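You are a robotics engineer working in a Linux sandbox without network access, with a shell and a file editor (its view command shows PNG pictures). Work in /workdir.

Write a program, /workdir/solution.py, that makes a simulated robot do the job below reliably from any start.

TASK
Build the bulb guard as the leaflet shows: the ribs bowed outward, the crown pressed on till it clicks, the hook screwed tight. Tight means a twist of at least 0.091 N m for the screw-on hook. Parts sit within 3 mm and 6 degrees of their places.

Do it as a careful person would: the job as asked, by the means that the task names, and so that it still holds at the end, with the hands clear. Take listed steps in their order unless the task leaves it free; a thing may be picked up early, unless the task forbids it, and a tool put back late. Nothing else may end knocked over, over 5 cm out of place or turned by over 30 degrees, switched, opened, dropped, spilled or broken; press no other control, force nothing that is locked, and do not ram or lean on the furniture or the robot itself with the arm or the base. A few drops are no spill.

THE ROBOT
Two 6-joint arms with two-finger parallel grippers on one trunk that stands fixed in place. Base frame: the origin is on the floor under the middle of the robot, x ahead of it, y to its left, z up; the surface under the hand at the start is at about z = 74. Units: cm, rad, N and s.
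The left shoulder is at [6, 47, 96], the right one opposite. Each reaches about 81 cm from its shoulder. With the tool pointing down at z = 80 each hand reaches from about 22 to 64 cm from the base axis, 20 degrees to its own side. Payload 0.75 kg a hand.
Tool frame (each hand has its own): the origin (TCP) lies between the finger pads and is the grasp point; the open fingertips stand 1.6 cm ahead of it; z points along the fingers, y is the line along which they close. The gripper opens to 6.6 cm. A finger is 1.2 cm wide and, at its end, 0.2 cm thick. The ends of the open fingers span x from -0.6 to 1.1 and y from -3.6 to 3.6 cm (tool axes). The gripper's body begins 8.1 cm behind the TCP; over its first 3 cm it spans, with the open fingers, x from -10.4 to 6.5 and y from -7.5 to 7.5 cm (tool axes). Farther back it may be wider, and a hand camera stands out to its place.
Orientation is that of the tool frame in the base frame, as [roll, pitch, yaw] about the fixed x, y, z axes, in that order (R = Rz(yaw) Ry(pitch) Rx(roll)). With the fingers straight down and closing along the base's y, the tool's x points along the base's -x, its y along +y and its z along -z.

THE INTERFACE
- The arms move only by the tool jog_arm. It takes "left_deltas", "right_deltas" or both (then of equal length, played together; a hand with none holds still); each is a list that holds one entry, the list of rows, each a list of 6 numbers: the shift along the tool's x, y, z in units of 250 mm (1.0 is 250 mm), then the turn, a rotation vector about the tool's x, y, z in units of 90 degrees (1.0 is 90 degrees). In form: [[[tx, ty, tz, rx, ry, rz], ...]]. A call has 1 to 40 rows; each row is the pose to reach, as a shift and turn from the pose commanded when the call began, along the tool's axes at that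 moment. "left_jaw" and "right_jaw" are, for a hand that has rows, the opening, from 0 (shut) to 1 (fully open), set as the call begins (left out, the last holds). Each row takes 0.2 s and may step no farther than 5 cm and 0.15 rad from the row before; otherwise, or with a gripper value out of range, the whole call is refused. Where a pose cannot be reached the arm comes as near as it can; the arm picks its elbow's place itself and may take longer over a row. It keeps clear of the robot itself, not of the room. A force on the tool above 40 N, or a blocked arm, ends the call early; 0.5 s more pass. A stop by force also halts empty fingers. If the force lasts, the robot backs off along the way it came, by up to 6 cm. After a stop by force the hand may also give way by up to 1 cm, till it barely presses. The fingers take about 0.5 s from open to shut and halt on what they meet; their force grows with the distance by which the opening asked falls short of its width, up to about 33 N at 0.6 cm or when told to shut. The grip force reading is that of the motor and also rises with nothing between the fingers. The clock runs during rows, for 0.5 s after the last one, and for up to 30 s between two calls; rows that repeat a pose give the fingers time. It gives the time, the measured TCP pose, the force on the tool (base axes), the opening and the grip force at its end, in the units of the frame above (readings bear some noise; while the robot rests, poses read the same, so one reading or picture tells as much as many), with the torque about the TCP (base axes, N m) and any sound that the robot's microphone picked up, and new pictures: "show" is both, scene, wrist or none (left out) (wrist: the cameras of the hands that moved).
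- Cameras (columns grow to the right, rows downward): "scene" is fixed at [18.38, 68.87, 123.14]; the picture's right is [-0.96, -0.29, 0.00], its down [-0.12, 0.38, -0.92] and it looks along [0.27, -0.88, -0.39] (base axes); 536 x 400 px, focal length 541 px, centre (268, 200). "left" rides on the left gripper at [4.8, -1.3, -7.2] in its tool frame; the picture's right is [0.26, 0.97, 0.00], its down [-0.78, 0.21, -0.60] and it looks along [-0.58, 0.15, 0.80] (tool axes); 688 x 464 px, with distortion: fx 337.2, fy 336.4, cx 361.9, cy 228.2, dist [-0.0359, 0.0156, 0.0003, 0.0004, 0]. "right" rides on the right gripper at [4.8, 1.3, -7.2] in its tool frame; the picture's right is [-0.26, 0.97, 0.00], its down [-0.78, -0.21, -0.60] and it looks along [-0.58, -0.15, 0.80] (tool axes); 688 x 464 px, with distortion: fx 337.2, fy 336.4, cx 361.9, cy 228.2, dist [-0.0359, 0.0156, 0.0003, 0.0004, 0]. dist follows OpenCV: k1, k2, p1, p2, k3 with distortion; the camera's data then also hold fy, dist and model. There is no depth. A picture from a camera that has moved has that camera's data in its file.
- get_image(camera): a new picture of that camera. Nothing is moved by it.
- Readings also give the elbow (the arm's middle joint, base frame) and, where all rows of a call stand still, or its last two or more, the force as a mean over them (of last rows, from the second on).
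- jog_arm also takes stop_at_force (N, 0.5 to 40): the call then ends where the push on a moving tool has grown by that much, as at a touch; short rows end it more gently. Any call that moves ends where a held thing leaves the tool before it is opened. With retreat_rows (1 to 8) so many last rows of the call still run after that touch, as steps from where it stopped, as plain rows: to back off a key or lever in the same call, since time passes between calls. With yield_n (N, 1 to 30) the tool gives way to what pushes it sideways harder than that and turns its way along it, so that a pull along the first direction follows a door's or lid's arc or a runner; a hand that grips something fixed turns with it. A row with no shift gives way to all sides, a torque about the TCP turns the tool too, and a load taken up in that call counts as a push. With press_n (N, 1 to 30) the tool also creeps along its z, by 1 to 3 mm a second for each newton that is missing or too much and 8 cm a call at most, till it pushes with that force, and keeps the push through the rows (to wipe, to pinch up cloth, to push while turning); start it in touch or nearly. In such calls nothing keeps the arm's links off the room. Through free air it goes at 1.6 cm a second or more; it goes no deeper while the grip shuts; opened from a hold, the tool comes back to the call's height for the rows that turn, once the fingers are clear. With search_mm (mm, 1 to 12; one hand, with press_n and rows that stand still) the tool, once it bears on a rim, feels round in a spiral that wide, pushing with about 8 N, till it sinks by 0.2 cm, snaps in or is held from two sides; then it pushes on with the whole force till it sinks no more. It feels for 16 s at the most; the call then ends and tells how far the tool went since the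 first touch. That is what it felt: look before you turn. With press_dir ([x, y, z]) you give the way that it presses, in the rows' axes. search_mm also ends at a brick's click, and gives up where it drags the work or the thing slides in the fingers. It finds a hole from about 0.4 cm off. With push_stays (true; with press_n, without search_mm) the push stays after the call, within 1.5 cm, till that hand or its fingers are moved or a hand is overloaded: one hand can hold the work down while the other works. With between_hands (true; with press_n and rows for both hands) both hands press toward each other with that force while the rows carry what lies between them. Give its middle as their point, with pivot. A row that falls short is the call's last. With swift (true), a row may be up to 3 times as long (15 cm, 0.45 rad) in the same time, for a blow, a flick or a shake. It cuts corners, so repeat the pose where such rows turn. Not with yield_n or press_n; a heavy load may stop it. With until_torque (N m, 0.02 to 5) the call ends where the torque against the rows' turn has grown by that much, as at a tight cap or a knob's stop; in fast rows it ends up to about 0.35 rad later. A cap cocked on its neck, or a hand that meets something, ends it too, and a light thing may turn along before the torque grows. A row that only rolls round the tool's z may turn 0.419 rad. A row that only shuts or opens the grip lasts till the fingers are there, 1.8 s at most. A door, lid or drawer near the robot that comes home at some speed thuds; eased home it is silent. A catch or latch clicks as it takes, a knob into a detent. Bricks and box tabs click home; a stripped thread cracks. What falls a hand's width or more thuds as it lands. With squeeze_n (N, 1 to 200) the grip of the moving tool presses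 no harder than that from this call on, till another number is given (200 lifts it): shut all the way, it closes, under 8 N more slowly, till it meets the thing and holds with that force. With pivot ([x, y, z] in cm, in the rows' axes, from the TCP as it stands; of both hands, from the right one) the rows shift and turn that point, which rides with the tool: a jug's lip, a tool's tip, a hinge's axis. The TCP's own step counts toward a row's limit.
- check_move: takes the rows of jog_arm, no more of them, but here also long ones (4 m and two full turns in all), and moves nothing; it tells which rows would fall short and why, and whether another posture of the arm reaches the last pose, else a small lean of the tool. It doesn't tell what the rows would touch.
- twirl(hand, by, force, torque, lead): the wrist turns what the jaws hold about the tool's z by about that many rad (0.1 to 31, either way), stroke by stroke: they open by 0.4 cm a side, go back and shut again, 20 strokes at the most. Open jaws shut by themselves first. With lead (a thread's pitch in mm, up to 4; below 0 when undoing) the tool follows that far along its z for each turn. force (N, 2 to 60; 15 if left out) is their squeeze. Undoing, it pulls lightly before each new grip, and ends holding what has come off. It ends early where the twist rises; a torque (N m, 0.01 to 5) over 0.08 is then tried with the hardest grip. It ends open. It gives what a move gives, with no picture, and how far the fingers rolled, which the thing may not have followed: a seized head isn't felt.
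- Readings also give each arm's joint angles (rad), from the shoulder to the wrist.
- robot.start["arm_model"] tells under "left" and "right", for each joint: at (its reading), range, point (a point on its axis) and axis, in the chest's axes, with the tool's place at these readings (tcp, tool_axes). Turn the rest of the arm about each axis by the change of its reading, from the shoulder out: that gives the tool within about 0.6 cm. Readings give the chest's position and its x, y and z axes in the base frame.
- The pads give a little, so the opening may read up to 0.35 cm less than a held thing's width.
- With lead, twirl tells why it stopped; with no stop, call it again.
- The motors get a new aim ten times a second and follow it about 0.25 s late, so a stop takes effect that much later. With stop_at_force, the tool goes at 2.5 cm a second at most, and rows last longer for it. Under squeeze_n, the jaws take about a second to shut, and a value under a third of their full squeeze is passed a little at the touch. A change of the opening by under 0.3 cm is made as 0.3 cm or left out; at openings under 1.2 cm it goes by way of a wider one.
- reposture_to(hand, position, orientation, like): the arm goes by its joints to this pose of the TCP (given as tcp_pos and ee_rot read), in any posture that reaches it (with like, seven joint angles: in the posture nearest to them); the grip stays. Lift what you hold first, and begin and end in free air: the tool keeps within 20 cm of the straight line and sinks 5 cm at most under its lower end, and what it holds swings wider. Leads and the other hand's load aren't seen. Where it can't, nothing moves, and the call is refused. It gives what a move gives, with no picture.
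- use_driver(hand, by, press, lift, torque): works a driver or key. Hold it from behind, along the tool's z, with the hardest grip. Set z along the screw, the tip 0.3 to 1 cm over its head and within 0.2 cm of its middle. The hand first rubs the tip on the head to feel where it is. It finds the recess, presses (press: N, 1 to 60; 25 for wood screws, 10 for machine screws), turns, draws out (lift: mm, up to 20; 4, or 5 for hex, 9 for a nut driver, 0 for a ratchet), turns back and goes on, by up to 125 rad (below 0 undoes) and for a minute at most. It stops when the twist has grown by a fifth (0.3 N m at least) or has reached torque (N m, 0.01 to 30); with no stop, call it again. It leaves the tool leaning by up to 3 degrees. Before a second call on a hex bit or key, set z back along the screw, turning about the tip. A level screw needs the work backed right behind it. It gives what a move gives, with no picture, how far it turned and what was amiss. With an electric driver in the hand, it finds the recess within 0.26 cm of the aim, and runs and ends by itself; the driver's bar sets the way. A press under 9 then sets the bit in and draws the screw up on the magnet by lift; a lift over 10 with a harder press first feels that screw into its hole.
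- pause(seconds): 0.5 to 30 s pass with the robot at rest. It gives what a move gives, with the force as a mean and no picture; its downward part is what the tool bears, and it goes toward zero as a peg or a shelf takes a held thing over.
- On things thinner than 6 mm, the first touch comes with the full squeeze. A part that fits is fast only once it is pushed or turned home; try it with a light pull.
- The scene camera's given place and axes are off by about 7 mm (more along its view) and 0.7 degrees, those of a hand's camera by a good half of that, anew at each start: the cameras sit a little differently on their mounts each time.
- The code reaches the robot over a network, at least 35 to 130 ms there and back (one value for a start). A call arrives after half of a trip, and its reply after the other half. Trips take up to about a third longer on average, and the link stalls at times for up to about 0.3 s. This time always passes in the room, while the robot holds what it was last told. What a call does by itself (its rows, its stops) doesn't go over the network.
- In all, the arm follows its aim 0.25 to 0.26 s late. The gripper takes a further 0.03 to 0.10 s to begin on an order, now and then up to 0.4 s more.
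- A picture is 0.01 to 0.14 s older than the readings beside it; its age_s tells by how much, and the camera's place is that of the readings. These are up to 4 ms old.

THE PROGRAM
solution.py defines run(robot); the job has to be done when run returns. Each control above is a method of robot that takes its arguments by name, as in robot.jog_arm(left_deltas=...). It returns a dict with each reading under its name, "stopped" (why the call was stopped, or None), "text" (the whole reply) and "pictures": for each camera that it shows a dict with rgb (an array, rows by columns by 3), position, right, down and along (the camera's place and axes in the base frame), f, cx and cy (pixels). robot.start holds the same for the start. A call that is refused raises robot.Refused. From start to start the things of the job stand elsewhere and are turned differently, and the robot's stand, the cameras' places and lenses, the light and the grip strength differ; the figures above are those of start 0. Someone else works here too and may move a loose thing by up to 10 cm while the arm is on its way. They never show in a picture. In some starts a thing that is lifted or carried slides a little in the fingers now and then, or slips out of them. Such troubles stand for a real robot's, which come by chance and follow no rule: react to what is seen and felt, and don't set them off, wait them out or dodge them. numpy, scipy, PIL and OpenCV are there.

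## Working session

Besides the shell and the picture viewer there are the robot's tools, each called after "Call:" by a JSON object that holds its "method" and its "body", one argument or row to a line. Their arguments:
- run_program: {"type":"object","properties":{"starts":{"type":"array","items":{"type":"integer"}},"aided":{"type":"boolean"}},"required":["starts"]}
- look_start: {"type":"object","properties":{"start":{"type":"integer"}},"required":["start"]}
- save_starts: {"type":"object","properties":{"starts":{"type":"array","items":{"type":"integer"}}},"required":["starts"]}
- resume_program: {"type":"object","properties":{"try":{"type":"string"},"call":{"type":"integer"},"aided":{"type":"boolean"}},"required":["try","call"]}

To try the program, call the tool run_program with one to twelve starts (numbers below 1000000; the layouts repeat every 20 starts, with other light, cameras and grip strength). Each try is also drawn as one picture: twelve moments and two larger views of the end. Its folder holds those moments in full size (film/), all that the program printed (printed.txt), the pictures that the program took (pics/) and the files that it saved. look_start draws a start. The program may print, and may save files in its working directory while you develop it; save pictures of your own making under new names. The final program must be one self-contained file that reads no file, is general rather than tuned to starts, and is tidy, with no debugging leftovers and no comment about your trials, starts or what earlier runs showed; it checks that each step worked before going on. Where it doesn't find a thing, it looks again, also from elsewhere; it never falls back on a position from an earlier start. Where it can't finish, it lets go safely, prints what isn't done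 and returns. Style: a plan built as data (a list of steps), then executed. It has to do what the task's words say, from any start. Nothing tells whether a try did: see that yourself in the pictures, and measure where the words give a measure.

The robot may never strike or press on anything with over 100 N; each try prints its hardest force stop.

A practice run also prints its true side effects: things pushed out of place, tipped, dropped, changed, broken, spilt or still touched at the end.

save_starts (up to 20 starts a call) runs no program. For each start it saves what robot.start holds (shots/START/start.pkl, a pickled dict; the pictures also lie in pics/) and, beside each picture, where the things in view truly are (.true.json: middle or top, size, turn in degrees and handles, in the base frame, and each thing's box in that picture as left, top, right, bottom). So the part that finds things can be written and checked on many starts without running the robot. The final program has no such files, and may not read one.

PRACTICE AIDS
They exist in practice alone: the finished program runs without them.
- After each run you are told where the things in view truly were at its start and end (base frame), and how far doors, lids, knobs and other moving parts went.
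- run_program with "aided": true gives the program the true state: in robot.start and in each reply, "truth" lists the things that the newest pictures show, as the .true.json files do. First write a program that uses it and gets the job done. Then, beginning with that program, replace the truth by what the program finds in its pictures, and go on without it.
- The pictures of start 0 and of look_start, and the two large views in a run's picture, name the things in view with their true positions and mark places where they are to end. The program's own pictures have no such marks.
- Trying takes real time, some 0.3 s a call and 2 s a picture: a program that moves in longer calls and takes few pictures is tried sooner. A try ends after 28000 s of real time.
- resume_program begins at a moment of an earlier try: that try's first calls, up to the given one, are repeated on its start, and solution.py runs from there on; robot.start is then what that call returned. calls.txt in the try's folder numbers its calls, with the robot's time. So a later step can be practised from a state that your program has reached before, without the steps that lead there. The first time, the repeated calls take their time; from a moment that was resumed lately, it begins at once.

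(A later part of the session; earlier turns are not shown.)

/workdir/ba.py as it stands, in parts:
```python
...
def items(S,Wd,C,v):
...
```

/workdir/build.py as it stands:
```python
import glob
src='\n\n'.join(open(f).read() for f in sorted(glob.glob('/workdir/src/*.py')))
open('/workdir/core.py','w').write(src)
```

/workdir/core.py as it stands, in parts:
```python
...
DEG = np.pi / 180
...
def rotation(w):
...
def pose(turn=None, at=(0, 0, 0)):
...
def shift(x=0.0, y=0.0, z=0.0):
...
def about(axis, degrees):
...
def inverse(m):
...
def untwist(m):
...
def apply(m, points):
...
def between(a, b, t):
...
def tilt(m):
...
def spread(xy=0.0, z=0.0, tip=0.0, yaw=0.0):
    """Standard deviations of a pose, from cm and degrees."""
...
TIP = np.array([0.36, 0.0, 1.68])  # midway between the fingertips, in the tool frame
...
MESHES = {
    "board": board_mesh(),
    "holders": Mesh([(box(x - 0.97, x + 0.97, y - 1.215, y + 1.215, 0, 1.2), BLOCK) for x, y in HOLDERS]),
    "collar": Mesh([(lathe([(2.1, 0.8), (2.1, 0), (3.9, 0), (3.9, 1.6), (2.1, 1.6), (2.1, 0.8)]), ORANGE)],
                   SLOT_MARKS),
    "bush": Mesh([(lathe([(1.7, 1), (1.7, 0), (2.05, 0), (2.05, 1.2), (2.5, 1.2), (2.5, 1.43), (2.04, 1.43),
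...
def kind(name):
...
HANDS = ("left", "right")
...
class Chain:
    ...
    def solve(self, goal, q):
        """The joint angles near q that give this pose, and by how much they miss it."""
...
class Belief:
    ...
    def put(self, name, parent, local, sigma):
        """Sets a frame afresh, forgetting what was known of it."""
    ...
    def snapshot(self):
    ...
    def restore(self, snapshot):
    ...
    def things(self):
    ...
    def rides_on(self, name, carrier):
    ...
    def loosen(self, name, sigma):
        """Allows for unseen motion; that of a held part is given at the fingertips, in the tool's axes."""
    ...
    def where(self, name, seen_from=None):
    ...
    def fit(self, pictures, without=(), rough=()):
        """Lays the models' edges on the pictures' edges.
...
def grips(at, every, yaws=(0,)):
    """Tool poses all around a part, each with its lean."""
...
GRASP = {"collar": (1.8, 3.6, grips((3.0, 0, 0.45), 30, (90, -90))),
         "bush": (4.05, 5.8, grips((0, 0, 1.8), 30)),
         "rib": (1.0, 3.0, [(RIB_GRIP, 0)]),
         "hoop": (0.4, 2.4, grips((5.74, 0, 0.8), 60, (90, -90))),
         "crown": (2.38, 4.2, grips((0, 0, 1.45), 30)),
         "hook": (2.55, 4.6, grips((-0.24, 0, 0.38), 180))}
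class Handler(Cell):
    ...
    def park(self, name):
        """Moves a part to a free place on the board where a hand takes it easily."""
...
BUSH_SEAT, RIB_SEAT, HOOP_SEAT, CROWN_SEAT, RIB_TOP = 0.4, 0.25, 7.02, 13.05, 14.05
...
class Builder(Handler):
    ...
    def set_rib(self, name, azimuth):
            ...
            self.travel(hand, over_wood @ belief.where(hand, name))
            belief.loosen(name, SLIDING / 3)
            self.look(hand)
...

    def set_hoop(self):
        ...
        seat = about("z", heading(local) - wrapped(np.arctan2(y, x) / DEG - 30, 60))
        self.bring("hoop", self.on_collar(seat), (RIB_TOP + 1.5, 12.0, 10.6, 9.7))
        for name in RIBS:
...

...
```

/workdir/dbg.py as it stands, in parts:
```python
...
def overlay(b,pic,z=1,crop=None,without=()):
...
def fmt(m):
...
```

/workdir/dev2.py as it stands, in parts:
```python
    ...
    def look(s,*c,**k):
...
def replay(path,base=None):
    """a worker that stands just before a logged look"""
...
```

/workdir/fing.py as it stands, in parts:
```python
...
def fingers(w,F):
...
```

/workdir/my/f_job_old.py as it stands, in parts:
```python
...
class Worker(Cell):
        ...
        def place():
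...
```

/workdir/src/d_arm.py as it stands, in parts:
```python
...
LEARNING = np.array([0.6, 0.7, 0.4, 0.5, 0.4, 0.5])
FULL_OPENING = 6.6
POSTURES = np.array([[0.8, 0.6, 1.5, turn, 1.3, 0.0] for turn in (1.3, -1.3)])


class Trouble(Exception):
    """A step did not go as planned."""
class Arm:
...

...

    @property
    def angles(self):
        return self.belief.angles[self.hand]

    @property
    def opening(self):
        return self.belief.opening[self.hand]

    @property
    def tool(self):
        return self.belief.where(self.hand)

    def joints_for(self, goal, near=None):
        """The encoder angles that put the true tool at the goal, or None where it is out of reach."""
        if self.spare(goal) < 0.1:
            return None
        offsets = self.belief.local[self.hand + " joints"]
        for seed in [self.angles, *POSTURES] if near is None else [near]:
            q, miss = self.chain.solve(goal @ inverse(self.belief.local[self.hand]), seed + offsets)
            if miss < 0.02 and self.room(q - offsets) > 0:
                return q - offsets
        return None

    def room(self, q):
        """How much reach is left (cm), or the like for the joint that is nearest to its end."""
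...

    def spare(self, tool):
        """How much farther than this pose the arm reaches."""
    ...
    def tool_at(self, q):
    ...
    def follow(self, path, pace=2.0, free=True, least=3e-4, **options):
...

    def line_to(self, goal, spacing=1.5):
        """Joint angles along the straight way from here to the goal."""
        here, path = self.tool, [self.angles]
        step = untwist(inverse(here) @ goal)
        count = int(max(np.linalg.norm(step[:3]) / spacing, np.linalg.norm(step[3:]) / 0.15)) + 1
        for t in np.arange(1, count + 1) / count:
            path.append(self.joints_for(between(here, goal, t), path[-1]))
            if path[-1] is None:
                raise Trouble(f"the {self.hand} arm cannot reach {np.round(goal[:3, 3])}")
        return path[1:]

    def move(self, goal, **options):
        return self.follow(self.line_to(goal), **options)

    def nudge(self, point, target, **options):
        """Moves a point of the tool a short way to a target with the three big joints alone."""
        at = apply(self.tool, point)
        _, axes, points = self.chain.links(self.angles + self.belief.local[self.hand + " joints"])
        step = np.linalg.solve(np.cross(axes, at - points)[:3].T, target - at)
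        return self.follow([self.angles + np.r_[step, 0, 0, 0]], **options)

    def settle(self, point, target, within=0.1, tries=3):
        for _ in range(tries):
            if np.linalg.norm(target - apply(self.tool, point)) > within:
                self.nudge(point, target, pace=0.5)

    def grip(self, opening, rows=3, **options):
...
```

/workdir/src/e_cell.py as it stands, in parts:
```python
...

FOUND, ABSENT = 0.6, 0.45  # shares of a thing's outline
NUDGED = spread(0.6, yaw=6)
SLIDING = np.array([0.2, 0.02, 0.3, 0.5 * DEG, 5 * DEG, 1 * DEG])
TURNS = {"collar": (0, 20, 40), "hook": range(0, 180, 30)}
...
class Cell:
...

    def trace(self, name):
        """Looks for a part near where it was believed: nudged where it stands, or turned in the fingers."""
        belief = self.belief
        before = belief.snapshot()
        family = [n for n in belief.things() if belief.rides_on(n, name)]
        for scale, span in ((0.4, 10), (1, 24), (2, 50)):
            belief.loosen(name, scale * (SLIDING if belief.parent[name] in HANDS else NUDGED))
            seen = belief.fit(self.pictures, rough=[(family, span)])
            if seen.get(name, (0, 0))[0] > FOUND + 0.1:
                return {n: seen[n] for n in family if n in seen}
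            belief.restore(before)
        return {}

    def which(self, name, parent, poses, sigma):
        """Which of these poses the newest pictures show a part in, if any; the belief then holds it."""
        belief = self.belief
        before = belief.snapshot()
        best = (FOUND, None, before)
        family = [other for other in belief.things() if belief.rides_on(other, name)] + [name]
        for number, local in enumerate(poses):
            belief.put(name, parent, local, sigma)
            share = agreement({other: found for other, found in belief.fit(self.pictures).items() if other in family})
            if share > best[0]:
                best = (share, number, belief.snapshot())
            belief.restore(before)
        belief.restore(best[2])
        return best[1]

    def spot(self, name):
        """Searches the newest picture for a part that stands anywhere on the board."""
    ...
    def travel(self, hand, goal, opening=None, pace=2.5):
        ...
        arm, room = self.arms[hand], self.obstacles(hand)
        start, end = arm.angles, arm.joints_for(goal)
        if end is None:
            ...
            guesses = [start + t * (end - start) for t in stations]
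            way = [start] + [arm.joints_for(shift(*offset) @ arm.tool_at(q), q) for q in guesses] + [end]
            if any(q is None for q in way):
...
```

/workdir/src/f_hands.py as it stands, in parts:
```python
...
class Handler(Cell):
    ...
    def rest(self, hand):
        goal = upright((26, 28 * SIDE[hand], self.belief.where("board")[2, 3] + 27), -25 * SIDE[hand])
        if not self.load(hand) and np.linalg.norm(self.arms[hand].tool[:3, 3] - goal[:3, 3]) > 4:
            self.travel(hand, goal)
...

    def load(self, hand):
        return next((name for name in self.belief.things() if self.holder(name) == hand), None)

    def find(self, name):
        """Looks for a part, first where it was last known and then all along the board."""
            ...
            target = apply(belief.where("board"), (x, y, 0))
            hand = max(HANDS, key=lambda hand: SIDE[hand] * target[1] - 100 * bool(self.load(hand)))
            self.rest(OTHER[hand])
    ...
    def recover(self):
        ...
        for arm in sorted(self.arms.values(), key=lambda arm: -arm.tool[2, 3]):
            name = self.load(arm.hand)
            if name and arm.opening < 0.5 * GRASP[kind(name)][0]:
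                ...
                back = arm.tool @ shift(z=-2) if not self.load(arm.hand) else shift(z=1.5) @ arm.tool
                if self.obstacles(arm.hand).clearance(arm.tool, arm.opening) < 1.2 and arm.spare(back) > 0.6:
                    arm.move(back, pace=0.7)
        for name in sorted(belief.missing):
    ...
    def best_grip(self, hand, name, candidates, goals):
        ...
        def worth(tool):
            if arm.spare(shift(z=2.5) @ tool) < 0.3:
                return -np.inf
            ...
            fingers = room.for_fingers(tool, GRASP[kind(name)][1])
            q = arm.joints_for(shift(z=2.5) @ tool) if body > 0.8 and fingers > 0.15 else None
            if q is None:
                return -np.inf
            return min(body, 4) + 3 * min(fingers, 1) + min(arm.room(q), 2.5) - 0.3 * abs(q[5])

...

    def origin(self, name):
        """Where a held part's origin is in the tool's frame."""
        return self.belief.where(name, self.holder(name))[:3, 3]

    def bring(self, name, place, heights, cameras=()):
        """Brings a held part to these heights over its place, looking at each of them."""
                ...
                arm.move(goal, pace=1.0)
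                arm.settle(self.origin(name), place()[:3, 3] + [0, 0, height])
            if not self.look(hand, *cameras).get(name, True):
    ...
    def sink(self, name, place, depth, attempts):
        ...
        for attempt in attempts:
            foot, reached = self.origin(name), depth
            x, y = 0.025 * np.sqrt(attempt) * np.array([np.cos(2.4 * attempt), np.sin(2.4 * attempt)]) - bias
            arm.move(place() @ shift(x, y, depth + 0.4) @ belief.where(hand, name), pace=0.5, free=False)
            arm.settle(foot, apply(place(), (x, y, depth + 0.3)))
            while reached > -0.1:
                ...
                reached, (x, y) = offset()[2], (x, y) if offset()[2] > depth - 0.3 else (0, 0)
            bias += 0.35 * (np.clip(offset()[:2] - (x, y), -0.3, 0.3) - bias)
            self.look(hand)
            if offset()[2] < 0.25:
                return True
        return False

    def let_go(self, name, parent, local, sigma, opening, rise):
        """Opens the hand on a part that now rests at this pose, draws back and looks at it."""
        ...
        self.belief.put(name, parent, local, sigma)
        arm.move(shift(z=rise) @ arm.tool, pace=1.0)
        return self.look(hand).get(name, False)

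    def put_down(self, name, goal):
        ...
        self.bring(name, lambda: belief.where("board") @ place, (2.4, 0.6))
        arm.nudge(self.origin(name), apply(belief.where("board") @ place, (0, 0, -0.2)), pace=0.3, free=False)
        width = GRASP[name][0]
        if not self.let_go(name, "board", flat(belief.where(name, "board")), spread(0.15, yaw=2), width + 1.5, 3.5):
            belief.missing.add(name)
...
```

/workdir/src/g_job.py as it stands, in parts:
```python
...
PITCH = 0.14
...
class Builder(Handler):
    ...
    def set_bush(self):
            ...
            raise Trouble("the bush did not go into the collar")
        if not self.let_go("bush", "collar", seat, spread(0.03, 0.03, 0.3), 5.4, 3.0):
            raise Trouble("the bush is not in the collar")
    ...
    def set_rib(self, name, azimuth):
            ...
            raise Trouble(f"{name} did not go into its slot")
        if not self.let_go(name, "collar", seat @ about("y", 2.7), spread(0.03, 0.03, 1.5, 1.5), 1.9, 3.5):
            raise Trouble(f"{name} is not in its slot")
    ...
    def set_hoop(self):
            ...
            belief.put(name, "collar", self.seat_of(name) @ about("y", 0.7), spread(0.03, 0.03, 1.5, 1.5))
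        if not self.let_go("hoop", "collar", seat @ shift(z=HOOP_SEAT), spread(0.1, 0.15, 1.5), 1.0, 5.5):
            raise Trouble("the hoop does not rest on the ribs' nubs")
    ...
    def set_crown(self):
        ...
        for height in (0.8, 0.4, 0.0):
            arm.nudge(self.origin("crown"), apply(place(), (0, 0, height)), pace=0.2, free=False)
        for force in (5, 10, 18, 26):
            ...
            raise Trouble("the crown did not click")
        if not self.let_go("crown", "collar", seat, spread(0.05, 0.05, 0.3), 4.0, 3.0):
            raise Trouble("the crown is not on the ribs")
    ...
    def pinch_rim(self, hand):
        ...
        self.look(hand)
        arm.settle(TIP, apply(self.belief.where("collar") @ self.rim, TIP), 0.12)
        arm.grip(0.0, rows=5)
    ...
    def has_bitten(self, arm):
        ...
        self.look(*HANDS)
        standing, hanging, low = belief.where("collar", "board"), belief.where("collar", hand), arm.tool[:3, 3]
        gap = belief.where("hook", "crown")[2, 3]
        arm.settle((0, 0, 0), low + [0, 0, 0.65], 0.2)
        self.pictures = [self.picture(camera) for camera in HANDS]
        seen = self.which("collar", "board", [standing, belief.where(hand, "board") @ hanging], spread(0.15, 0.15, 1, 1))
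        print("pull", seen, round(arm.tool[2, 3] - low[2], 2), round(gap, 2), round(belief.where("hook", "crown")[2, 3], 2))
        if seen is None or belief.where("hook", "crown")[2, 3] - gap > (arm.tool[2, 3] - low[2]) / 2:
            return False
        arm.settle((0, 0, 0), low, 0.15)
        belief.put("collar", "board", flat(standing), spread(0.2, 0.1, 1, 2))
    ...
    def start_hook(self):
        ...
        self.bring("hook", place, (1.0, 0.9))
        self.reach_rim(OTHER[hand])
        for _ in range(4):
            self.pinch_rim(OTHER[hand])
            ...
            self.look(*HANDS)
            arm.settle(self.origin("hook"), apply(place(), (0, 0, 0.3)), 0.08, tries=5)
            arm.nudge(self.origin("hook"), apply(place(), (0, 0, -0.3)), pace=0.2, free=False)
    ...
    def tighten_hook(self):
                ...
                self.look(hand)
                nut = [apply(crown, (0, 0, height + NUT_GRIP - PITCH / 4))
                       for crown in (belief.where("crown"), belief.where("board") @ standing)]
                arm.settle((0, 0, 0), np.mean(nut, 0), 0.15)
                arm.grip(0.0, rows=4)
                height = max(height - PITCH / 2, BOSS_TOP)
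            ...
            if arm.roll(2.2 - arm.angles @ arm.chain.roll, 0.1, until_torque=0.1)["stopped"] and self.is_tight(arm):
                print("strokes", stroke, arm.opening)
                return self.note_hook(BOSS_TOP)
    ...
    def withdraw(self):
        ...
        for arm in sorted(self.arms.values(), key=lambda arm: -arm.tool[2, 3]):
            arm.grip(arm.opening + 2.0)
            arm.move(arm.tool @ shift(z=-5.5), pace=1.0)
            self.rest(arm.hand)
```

View /workdir/my/a.png

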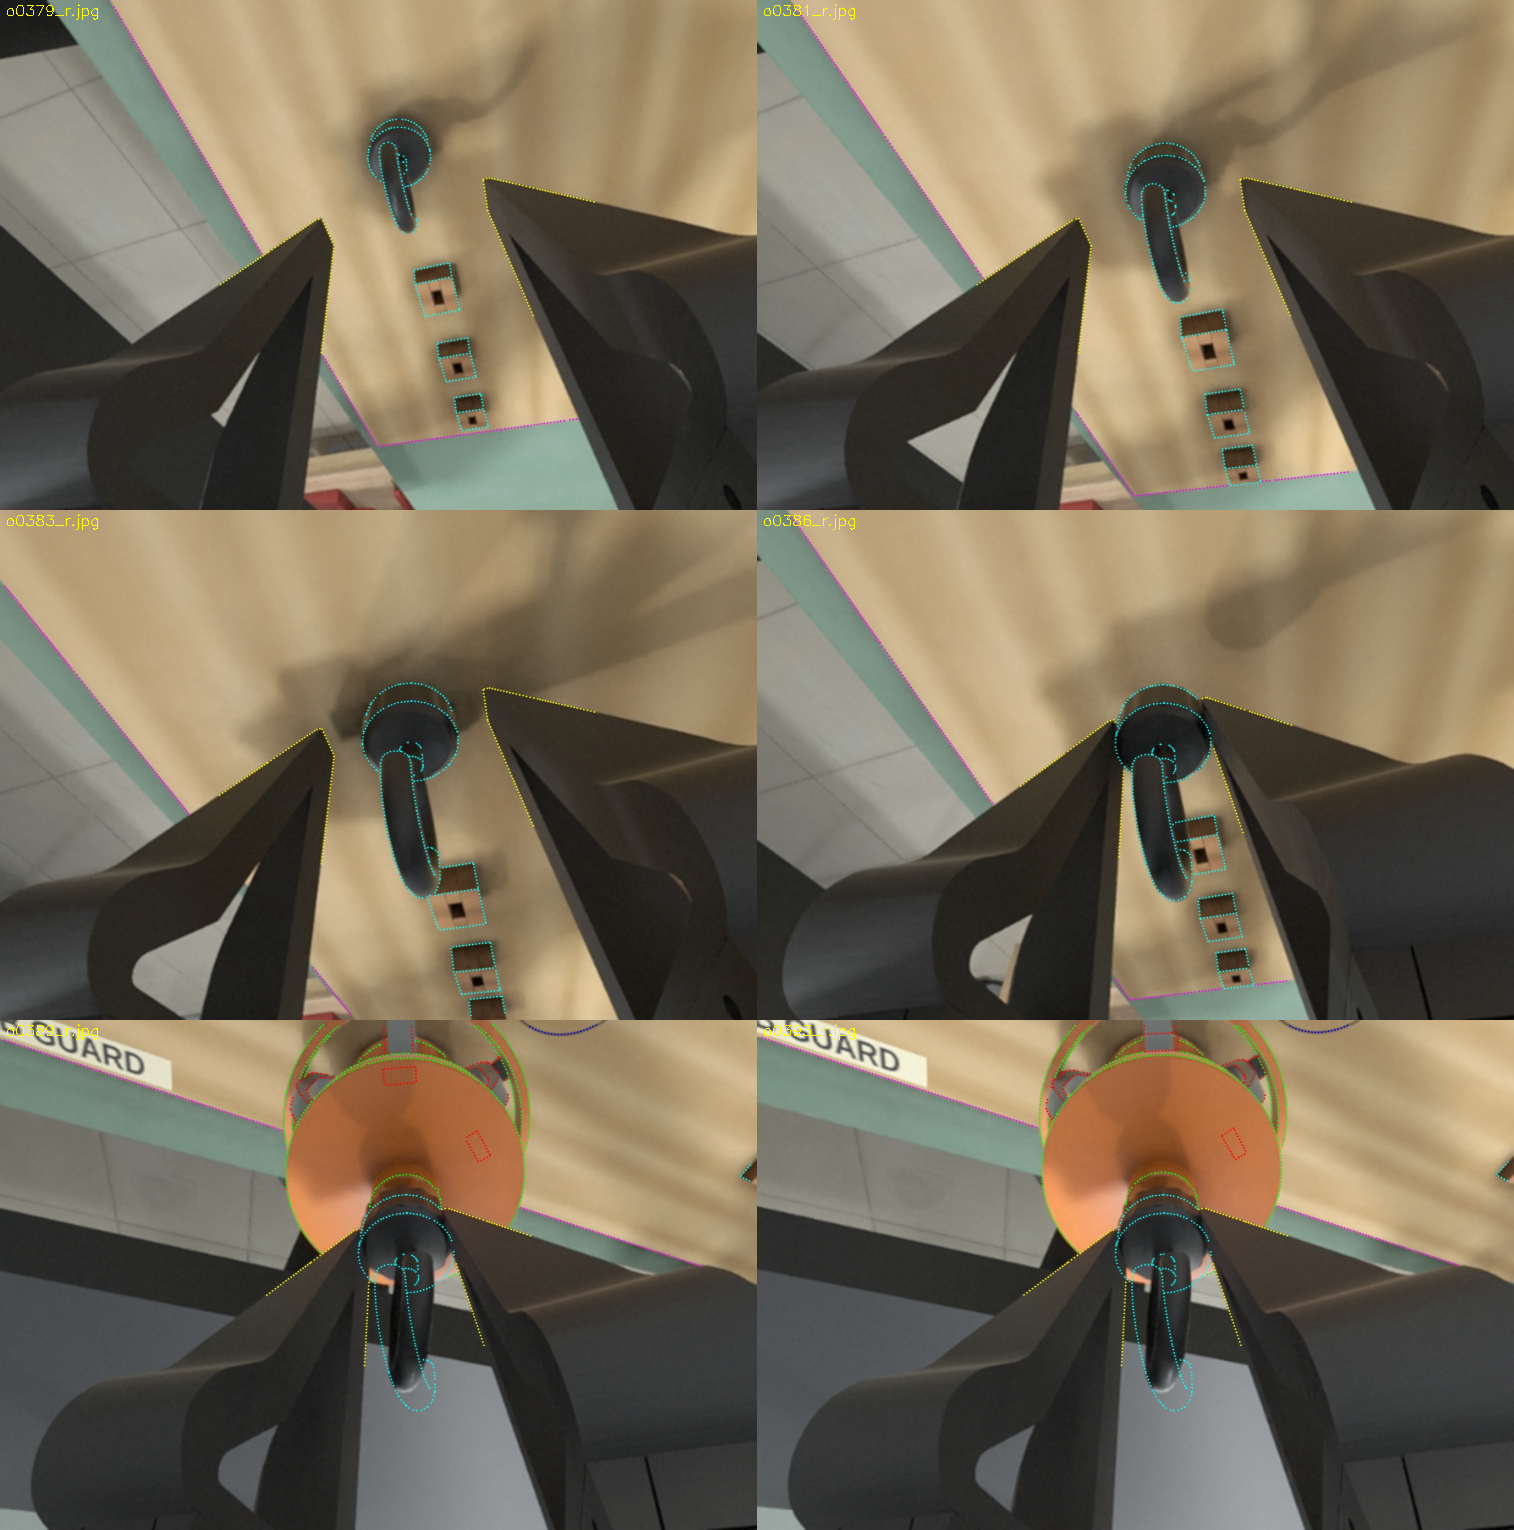

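```bash
cd /workdir; sed -n '384,392p' runs/044_start0/calls.txt | cut -c1-260; cat > t11.py <<'E'
from dev2 import *
w=replay('runs/044_start0/l0389.pkl'); b=w.belief; pics=w.pictures
b.fit(pics,without=['hook']); s0=b.snapshot(); l0=b.local['hook']; print(fmt(l0), b.opening)
res=[]
for dz in (0,0.3,0.6):
  for yaw in (-40,-20,0,20,40):
    b.restore(s0); b.put('hook','right',shift(z=dz)@l0@about('z',yaw),spread(0.15,0.2,3,10))
    r=b.fit(pics)['hook']; res.append((r[0],fmt(inverse(l0)@b.local['hook']),b.snapshot())); print(dz,yaw,r,res[-1][1])
b.restore(max(res,key=lambda r:r[0])[2]); cv2.imwrite('my/a.png',overlay(b,pics[0],3,(250,100,250,280)))
E
python3 t11.py
```

```text
384 689.4 s jog_arm
385 691.2 s jog_arm
386 691.4 s get_image
387 708.9 s jog_arm
388 713.3 s jog_arm
389 713.4 s get_image
390 719.4 s jog_arm
391 720.9 s jog_arm
392 722.1 s jog_arm
[0.14 -0.01 2.00 | 179.7 1.1 -0.4] {'left': 6.6, 'right': 2.34}
0 -40 (np.float64(0.20625), 160) [-0.15 0.07 0.13 | 0.6 0.1 -42.2]
0 -20 (np.float64(0.5271317829457365), 129) [-0.16 0.03 0.10 | -0.9 -0.2 -22.2]
0 0 (np.float64(0.22627737226277372), 137) [-0.15 0.06 0.13 | 0.3 -0.7 1.6]
0 20 (np.float64(0.2569444444444444), 144) [-0.15 0.05 0.13 | -0.4 0.1 17.0]
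0 40 (np.float64(0.2468354430379747), 158) [-0.15 0.04 0.14 | -0.5 -0.3 37.5]
0.3 -40 (np.float64(0.36363636363636365), 143) [0.05 -0.03 -0.46 | 0.2 -0.5 -39.9]
0.3 -20 (np.float64(0.9159663865546218), 119) [0.06 -0.01 -0.45 | 0.3 -0.1 -21.9]
0.3 0 (np.float64(0.41935483870967744), 124) [0.07 -0.01 -0.42 | -0.2 -0.6 -2.3]
0.3 20 (np.float64(0.4015151515151515), 132) [0.04 0.01 -0.48 | 0.4 -0.4 18.5]
0.3 40 (np.float64(0.3581081081081081), 148) [0.06 -0.01 -0.46 | -0.3 -0.8 40.5]
0.6 -40 (np.float64(0.45384615384615384), 130) [-0.01 0.00 -0.57 | -1.1 -0.3 -35.9]
0.6 -20 (np.float64(0.8888888888888888), 117) [0.01 -0.00 -0.53 | 0.2 -0.6 -22.3]
0.6 0 (np.float64(0.5765765765765766), 111) [-0.01 0.01 -0.58 | 1.4 -0.5 -5.5]
0.6 20 (np.float64(0.4140625), 128) [-0.03 0.01 -0.58 | 0.4 0.1 18.6]
0.6 40 (np.float64(0.41830065359477125), 153) [-0.02 0.01 -0.58 | 0.6 0.4 37.6]
```

View /workdir/my/a.png

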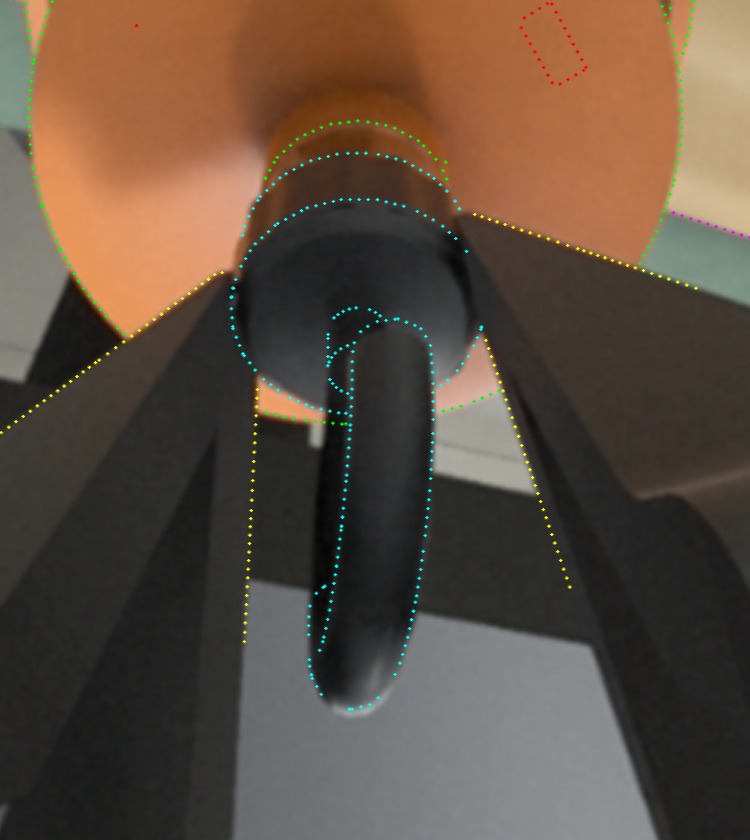

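```bash
cd /workdir; python3 - <<'E'
import re
def sub(f,a,b,n=1):
    s=open(f).read(); assert s.count(a)>=1,(f,a); open(f,'w').write(s.replace(a,b) if n==0 else s.replace(a,b,n))
# --- easing
sub('src/d_arm.py','''    def joints_for(self, goal, near=None):
        """The encoder angles that put the true tool at the goal, or None where it is out of reach."""
        if self.spare(goal) < 0.1:
            return None
        offsets = self.belief.local[self.hand + " joints"]
        for seed in [self.angles, *POSTURES] if near is None else [near]:
            q, miss = self.chain.solve(goal @ inverse(self.belief.local[self.hand]), seed + offsets)
            if miss < 0.02 and self.room(q - offsets) > 0:
                return q - offsets
        return None
''','''    @property
    def load(self):
        return next((name for name in self.belief.things() if self.belief.parent[name] == self.hand), None)

    @property
    def point(self):
        """The held part's origin, or else the fingertips, in the tool's frame."""
        return self.belief.local[self.load][:3, 3] if self.load else TIP

    def joints_for(self, goal, near=None, lean=0.0):
        """The encoder angles that put the true tool at the goal, or None where it is out of reach.

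        Just beyond reach the tool may lean toward the shoulder by so many degrees.
        """
        offsets, pivot = self.belief.local[self.hand + " joints"], apply(goal, self.point)
        axis = np.cross(apply(goal, self.chain.wrist) - pivot, self.chain.points[1] - pivot)
        for angle in np.arange(0, lean + 0.1, 0.25) * DEG if self.spare(goal) < 1 else [0]:
            tool = pose(rotation(axis / np.linalg.norm(axis) * angle), pivot) @ shift(*-pivot) @ goal
            for seed in ([self.angles, *POSTURES] if near is None else [near]) * bool(self.spare(tool) > 0.1):
                q, miss = self.chain.solve(tool @ inverse(self.belief.local[self.hand]), seed + offsets)
                if miss < 0.02 and self.room(q - offsets) > 0:
                    return q - offsets
        return None
''')
sub('src/d_arm.py','''    def line_to(self, goal, spacing=1.5):
        """Joint angles along the straight way from here to the goal."""
        here, path = self.tool, [self.angles]
        step = untwist(inverse(here) @ goal)
        count = int(max(np.linalg.norm(step[:3]) / spacing, np.linalg.norm(step[3:]) / 0.15)) + 1
        for t in np.arange(1, count + 1) / count:
            path.append(self.joints_for(between(here, goal, t), path[-1]))
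            if path[-1] is None:
                raise Trouble(f"the {self.hand} arm cannot reach {np.round(goal[:3, 3])}")
        return path[1:]

    def move(self, goal, **options):
        return self.follow(self.line_to(goal), **options)

    def nudge(self, point, target, **options):
        """Moves a point of the tool a short way to a target with the three big joints alone."""
        at = apply(self.tool, point)
''','''    def move(self, goal, lean=LEAN, **options):
        """Goes straight to the goal."""
        here, path = self.tool, [self.angles]
        step = untwist(inverse(here) @ goal)
        count = int(max(np.linalg.norm(step[:3]) / 1.5, np.linalg.norm(step[3:]) / 0.15)) + 1
        for t in np.arange(1, count + 1) / count:
            path.append(self.joints_for(between(here, goal, t), path[-1], lean))
            if path[-1] is None:
                raise Trouble(f"the {self.hand} arm cannot reach {np.round(goal[:3, 3])}")
        return self.follow(path[1:], **options)

    def nudge(self, target, **options):
        """Moves the arm's point a short way to a target, with the three big joints alone if they reach."""
        at = apply(self.tool, self.point)
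''')
sub('src/d_arm.py','''        step = np.linalg.solve(np.cross(axes, at - points)[:3].T, target - at)
        return self.follow([self.angles + np.r_[step, 0, 0, 0]], **options)

    def settle(self, point, target, within=0.1, tries=3):
        for _ in range(tries):
            if np.linalg.norm(target - apply(self.tool, point)) > within:
                self.nudge(point, target, pace=0.5)
''','''        q = self.angles + np.r_[np.linalg.solve(np.cross(axes, at - points)[:3].T, target - at), 0, 0, 0]
        if self.room(q) < -0.05:
            return self.move(shift(*(target - at)) @ self.tool, **options)
        return self.follow([q], **options)

    def settle(self, target, within=0.1, tries=3):
        for _ in range(tries):
            if np.linalg.norm(target - apply(self.tool, self.point)) > within:
                self.nudge(target, pace=0.5)
''')
sub('src/d_arm.py','FULL_OPENING = 6.6\n','FULL_OPENING = 6.6\nLEAN = 3.0\n')
# --- cell
sub('src/e_cell.py','start, end = arm.angles, arm.joints_for(goal)','start, end = arm.angles, arm.joints_for(goal, lean=LEAN)')
sub('src/e_cell.py','[arm.joints_for(shift(*offset) @ arm.tool_at(q), q) for q in guesses]','[arm.joints_for(shift(*offset) @ arm.tool_at(q), q, 4 * LEAN) for q in guesses]')
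s=open('src/e_cell.py').read()
a=s.index('    def trace(self, name):'); b=s.index('    def spot(self, name):')
s=s[:a]+'''    def trace(self, name):
        """Looks for a part near where it was believed: nudged where it stands, or slid in the fingers."""
        belief = self.belief
        before, local, held = belief.snapshot(), belief.local[name], belief.parent[name] in HANDS
        family = [other for other in belief.things() if belief.rides_on(other, name)]
        guesses = [(local, scale * NUDGED, span) for scale, span in ((0.4, 10), (1, 24), (2, 50))]
        if held:
            guesses = [(shift(*TIP) @ about("y", tip) @ shift(*-TIP) @ shift(z=down) @ local @ about("z", yaw), SLIDING, 16)
                       for tip in (0, 8, -8, 17, -17, 27, -27) for down in (0.0, 0.5, 1.0)
                       for yaw in ((0, 20, -20, 40, -40) if name in TURNS else (0,))]
        best = (FOUND + 0.1, {}, before)
        for guess, sigma, span in guesses:
            belief.local[name] = guess
            belief.loosen(name, sigma)
            seen = {other: found for other, found in belief.fit(self.pictures, rough=[(family, span)]).items()
                    if other in family}
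            if name in seen and min(seen[name][0], agreement(seen) + 0.1) > best[0]:
                best = (seen[name][0], seen, belief.snapshot())
            belief.restore(before)
            if best[0] > 0.85:
                break
        belief.restore(best[2])
        if held or best[1]: debug("trace", name, held, round(best[0], 2), untwist(inverse(local) @ belief.local[name]) / spread(1, 1, 1, 1), show=held)  # DEBUG
        return best[1]

'''+s[s.index('    def which(self'):b]+s[b:]
s=s.replace('SLIDING = np.array([0.2, 0.02, 0.3, 0.5 * DEG, 5 * DEG, 1 * DEG])','SLIDING = np.array([0.15, 0.03, 0.25, 1 * DEG, 4 * DEG, 4 * DEG])')
s=s.replace('''

FOUND, ABSENT''','''
def debug(*a, show=False):  # DEBUG
    text = " ".join(str(np.round(x, 2)) if isinstance(x, (float, np.ndarray)) else str(x) for x in a)  # DEBUG
    open("debug.txt", "a").write(text + "\\n")  # DEBUG
    if show: print(text)  # DEBUG

FOUND, ABSENT''',1)
open('src/e_cell.py','w').write(s)
# --- hands
f='src/f_hands.py'
sub(f,'''    def load(self, hand):
        return next((name for name in self.belief.things() if self.holder(name) == hand), None)

''','')
sub(f,'not self.load(hand) and','not self.arms[hand].load and')
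sub(f,'bool(self.load(hand))','bool(self.arms[hand].load)')
sub(f,'self.load(arm.hand)','arm.load',0)
sub(f,' and arm.spare(back) > 0.6:\n                    arm.move(back, pace=0.7)',':\n                    arm.move(back, 5 * LEAN, pace=0.7)')
sub(f,'if arm.spare(shift(z=2.5) @ tool) < 0.3:','if arm.spare(shift(z=2.5) @ tool) < -0.8:')
sub(f,'q = arm.joints_for(shift(z=2.5) @ tool) if body','q = arm.joints_for(shift(z=2.5) @ tool, lean=LEAN) if body')
sub(f,'min(arm.room(q), 2.5) - 0.3 * abs(q[5])','min(arm.room(q), 2 * arm.spare(tool) - 1, 2.5) - 0.3 * abs(q[5])')
sub(f,'arm.settle(TIP, ','arm.settle(',0)
sub(f,'''    def origin(self, name):
        """Where a held part's origin is in the tool's frame."""
        return self.belief.where(name, self.holder(name))[:3, 3]

''','')
sub(f,'arm.settle(self.origin(name), ','arm.settle(')
sub(f,'arm.nudge(self.origin(name), ','arm.nudge(')
sub(f,'foot, reached = self.origin(name), depth','reached = depth')
sub(f,'(foot, apply','(apply',0)
sub(f,'''            bias += 0.35''','''            landed = offset()  # DEBUG
            bias += 0.35''')
sub(f,'''            if offset()[2] < 0.25:
''','''            debug("sink", name, hand, attempt, "aim", np.array([x, y]), "landed", landed, "seen", offset(), "tilt", untwist(inverse(place()) @ belief.where(name))[3:] / DEG, "call", self.n)  # DEBUG
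            if offset()[2] < 0.25:
''')
sub(f,'''    def let_go(self, name, parent, local, sigma, opening, rise):''','''    def let_go(self, name, parent, local, sigma, opening):''')
sub(f,'''        arm.move(shift(z=rise) @ arm.tool, pace=1.0)
''','''        top = max(apply(self.belief.where(other), MESHES[kind(other)].cloud)[:, 2].max()
                  for other in self.belief.things() if self.belief.rides_on(other, name if parent == "board" else parent))
        rise = top + 1.0 - apply(arm.tool, TIP)[2] if name != "bush" else 0
        arm.move(shift(z=max(rise, 3.0)) @ arm.tool, 4 * LEAN, pace=1.0)
''')
sub(f,'width + 1.5, 3.5)','width + 1.5)')
f='src/g_job.py'
sub(f,'5.4, 3.0)','5.4)'); sub(f,'1.9, 3.5)','1.9)'); sub(f,'1.0, 5.5)','1.0)'); sub(f,'4.0, 3.0)','4.0)')
sub(f,'self.origin("crown"), ',''); sub(f,'self.origin("hook"), ','',0); sub(f,'arm.settle(TIP, ','arm.settle(')
sub(f,'belief.where("collar", hand), arm.tool[:3, 3]','belief.where("collar", hand), belief.where("hook")[:3, 3]')
sub(f,'arm.settle((0, 0, 0), low + [0, 0, 0.65], 0.2)','arm.settle(low + [0, 0, 0.65], 0.2)\n        rise = belief.where("hook")[2, 3] - low[2]')
sub(f,'''print("pull", seen, round(arm.tool[2, 3] - low[2], 2), round(gap, 2), round(belief.where("hook", "crown")[2, 3], 2))''','''debug("pull", seen, rise, gap, belief.where("hook", "crown")[2, 3], show=True)  # DEBUG''')
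sub(f,'(arm.tool[2, 3] - low[2]) / 2','rise / 2')
sub(f,'arm.settle((0, 0, 0), low, 0.15)','arm.settle(low, 0.15)')
sub(f,'''                nut = [apply(crown, (0, 0, height + NUT_GRIP - PITCH / 4))
                       for crown in (belief.where("crown"), belief.where("board") @ standing)]
                arm.settle((0, 0, 0), np.mean(nut, 0), 0.15)
''','''                nut = [apply(crown, (0, 0, height + NUT_GRIP - PITCH / 4))
                       for crown in (belief.where("crown"), belief.where("board") @ standing)]
                arm.settle(np.mean(nut, 0) + arm.tool[:3, :3] @ TIP, 0.15)
''')
sub(f,'print("strokes", stroke, arm.opening)','debug("strokes", stroke, arm.opening, show=True)  # DEBUG')
sub(f,'''            arm.grip(arm.opening + 2.0)
            arm.move(arm.tool @ shift(z=-5.5), pace=1.0)''','''            arm.grip(arm.opening + 2.5)
            arm.move(arm.tool @ shift(z=-5.5), 5 * LEAN, pace=1.0)''')
sub(f,'''        self.reach_rim(OTHER[hand])
''','''        self.reach_rim(OTHER[hand])
''')
E
python3 build.py; python3 -c "import core"; python3 - <<'E'
import sys,time; sys.path.insert(0,'/workdir')
from dev2 import *
w=replay('/workdir/runs/044_start0/l0389.pkl'); t=time.time(); print(w.look('right'),time.time()-t)
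E
rm -f debug.txt; grep -n "origin(\|line_to\|\.load(" src/*.py
```

```text
trace hook True 0.84 [  0.02   0.    -0.54   0.38  -0.98 -22.24]
{'board': np.True_, 'rib 1': np.True_, 'rib 2': np.True_, 'rib 4': np.True_, 'crown': np.True_, 'hoop': np.True_, 'hook': np.True_, 'right': np.True_} 49.43171572685242
```

```bash
cd /workdir; cat > ed.py <<'E'
def sub(f,a,b,n=1):
    f='/workdir/src/'+{'a':'a_geometry','b':'b_pictures','c':'c_belief','d':'d_arm','e':'e_cell','f':'f_hands','g':'g_job','h':'h_plan'}.get(f,f)+'.py'
    s=open(f).read(); assert s.count(a)>=1,(f,a); open(f,'w').write(s.replace(a,b) if n==0 else s.replace(a,b,n))
def rep(f,start,end,new):
    f='/workdir/src/'+{'a':'a_geometry','b':'b_pictures','c':'c_belief','d':'d_arm','e':'e_cell','f':'f_hands','g':'g_job','h':'h_plan'}.get(f,f)+'.py'
    s=open(f).read(); a=s.index(start); b=s.index(end,a+1) if end else len(s); open(f,'w').write(s[:a]+new+s[b:])
E
python3 - <<'E'
from ed import *
sub('e','''            guesses = [(shift(*TIP) @ about("y", tip) @ shift(*-TIP) @ shift(z=down) @ local @ about("z", yaw), SLIDING, 16)
                       for tip in (0, 8, -8, 17, -17, 27, -27) for down in (0.0, 0.5, 1.0)
                       for yaw in ((0, 20, -20, 40, -40) if name in TURNS else (0,))]
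''','''            guesses = [(shift(*TIP) @ about("y", tip) @ shift(*-TIP) @ shift(z=0.3) @ local @ about("z", yaw), SLIDING, 26)
                       for tip in (0, 8, -8, 17, -17, 27, -27)
                       for yaw in ((0, 20, -20, 40, -40) if name == "hook" else (0,))]
''')
sub('e','np.array([0.15, 0.03, 0.25, 1 * DEG, 4 * DEG, 4 * DEG])','np.array([0.15, 0.03, 0.45, 1 * DEG, 4 * DEG, 4 * DEG])')
sub('f',' if name != "bush" else 0','')
sub('g','belief.loosen(name, SLIDING / 3)','belief.loosen(name, spread(0.05, 0.1, 1, 0.3))')
sub('g','''        self.reach_rim(OTHER[hand])
''','''        askew = belief.where("hook", hand) @ GRASP["hook"][2][0][0]
        if np.abs(askew[:2, 3]).max() > 0.3 or tilt(askew) > 5:
            self.park("hook")
            raise Trouble("the hook sat askew in the fingers")
        self.reach_rim(OTHER[hand])
''')
sub('g','''        askew = belief.where("hook", hand) @ GRASP["hook"][2][0][0]
        if np.abs(askew[:2, 3]).max() > 0.3 or tilt(askew) > 5:''','''        held = belief.where("hook", hand)
        if np.linalg.norm(held[:2, 3] - (0.1, 0)) > 0.3 or tilt(held) < 175:''')
sub('f','grips((0, 0, 1.8), 30)','grips((0, 0, 1.7), 30)')
sub('f','grips((5.74, 0, 0.8), 60','grips((5.74, 0, 0.5), 60')
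sub('g','(RIB_TOP + 1.5, 12.0, 10.6, 9.7)','(RIB_TOP + 1.5, 12.2, 10.8, 10.0)')
E
python3 build.py; python3 - <<'E'
import sys,time; sys.path.insert(0,'/workdir')
from dev2 import *
w=replay('/workdir/runs/044_start0/l0389.pkl'); t=time.time(); print(w.look('right'),time.time()-t)
E
rm -f debug.txt looks.txt
```

```text
trace hook True 0.83 [  0.02   0.    -0.53   0.37  -0.96 -22.22]
{'board': np.True_, 'rib 1': np.True_, 'rib 2': np.True_, 'rib 4': np.True_, 'crown': np.True_, 'hoop': np.True_, 'hook': np.True_, 'right': np.True_} 17.972066164016724
```

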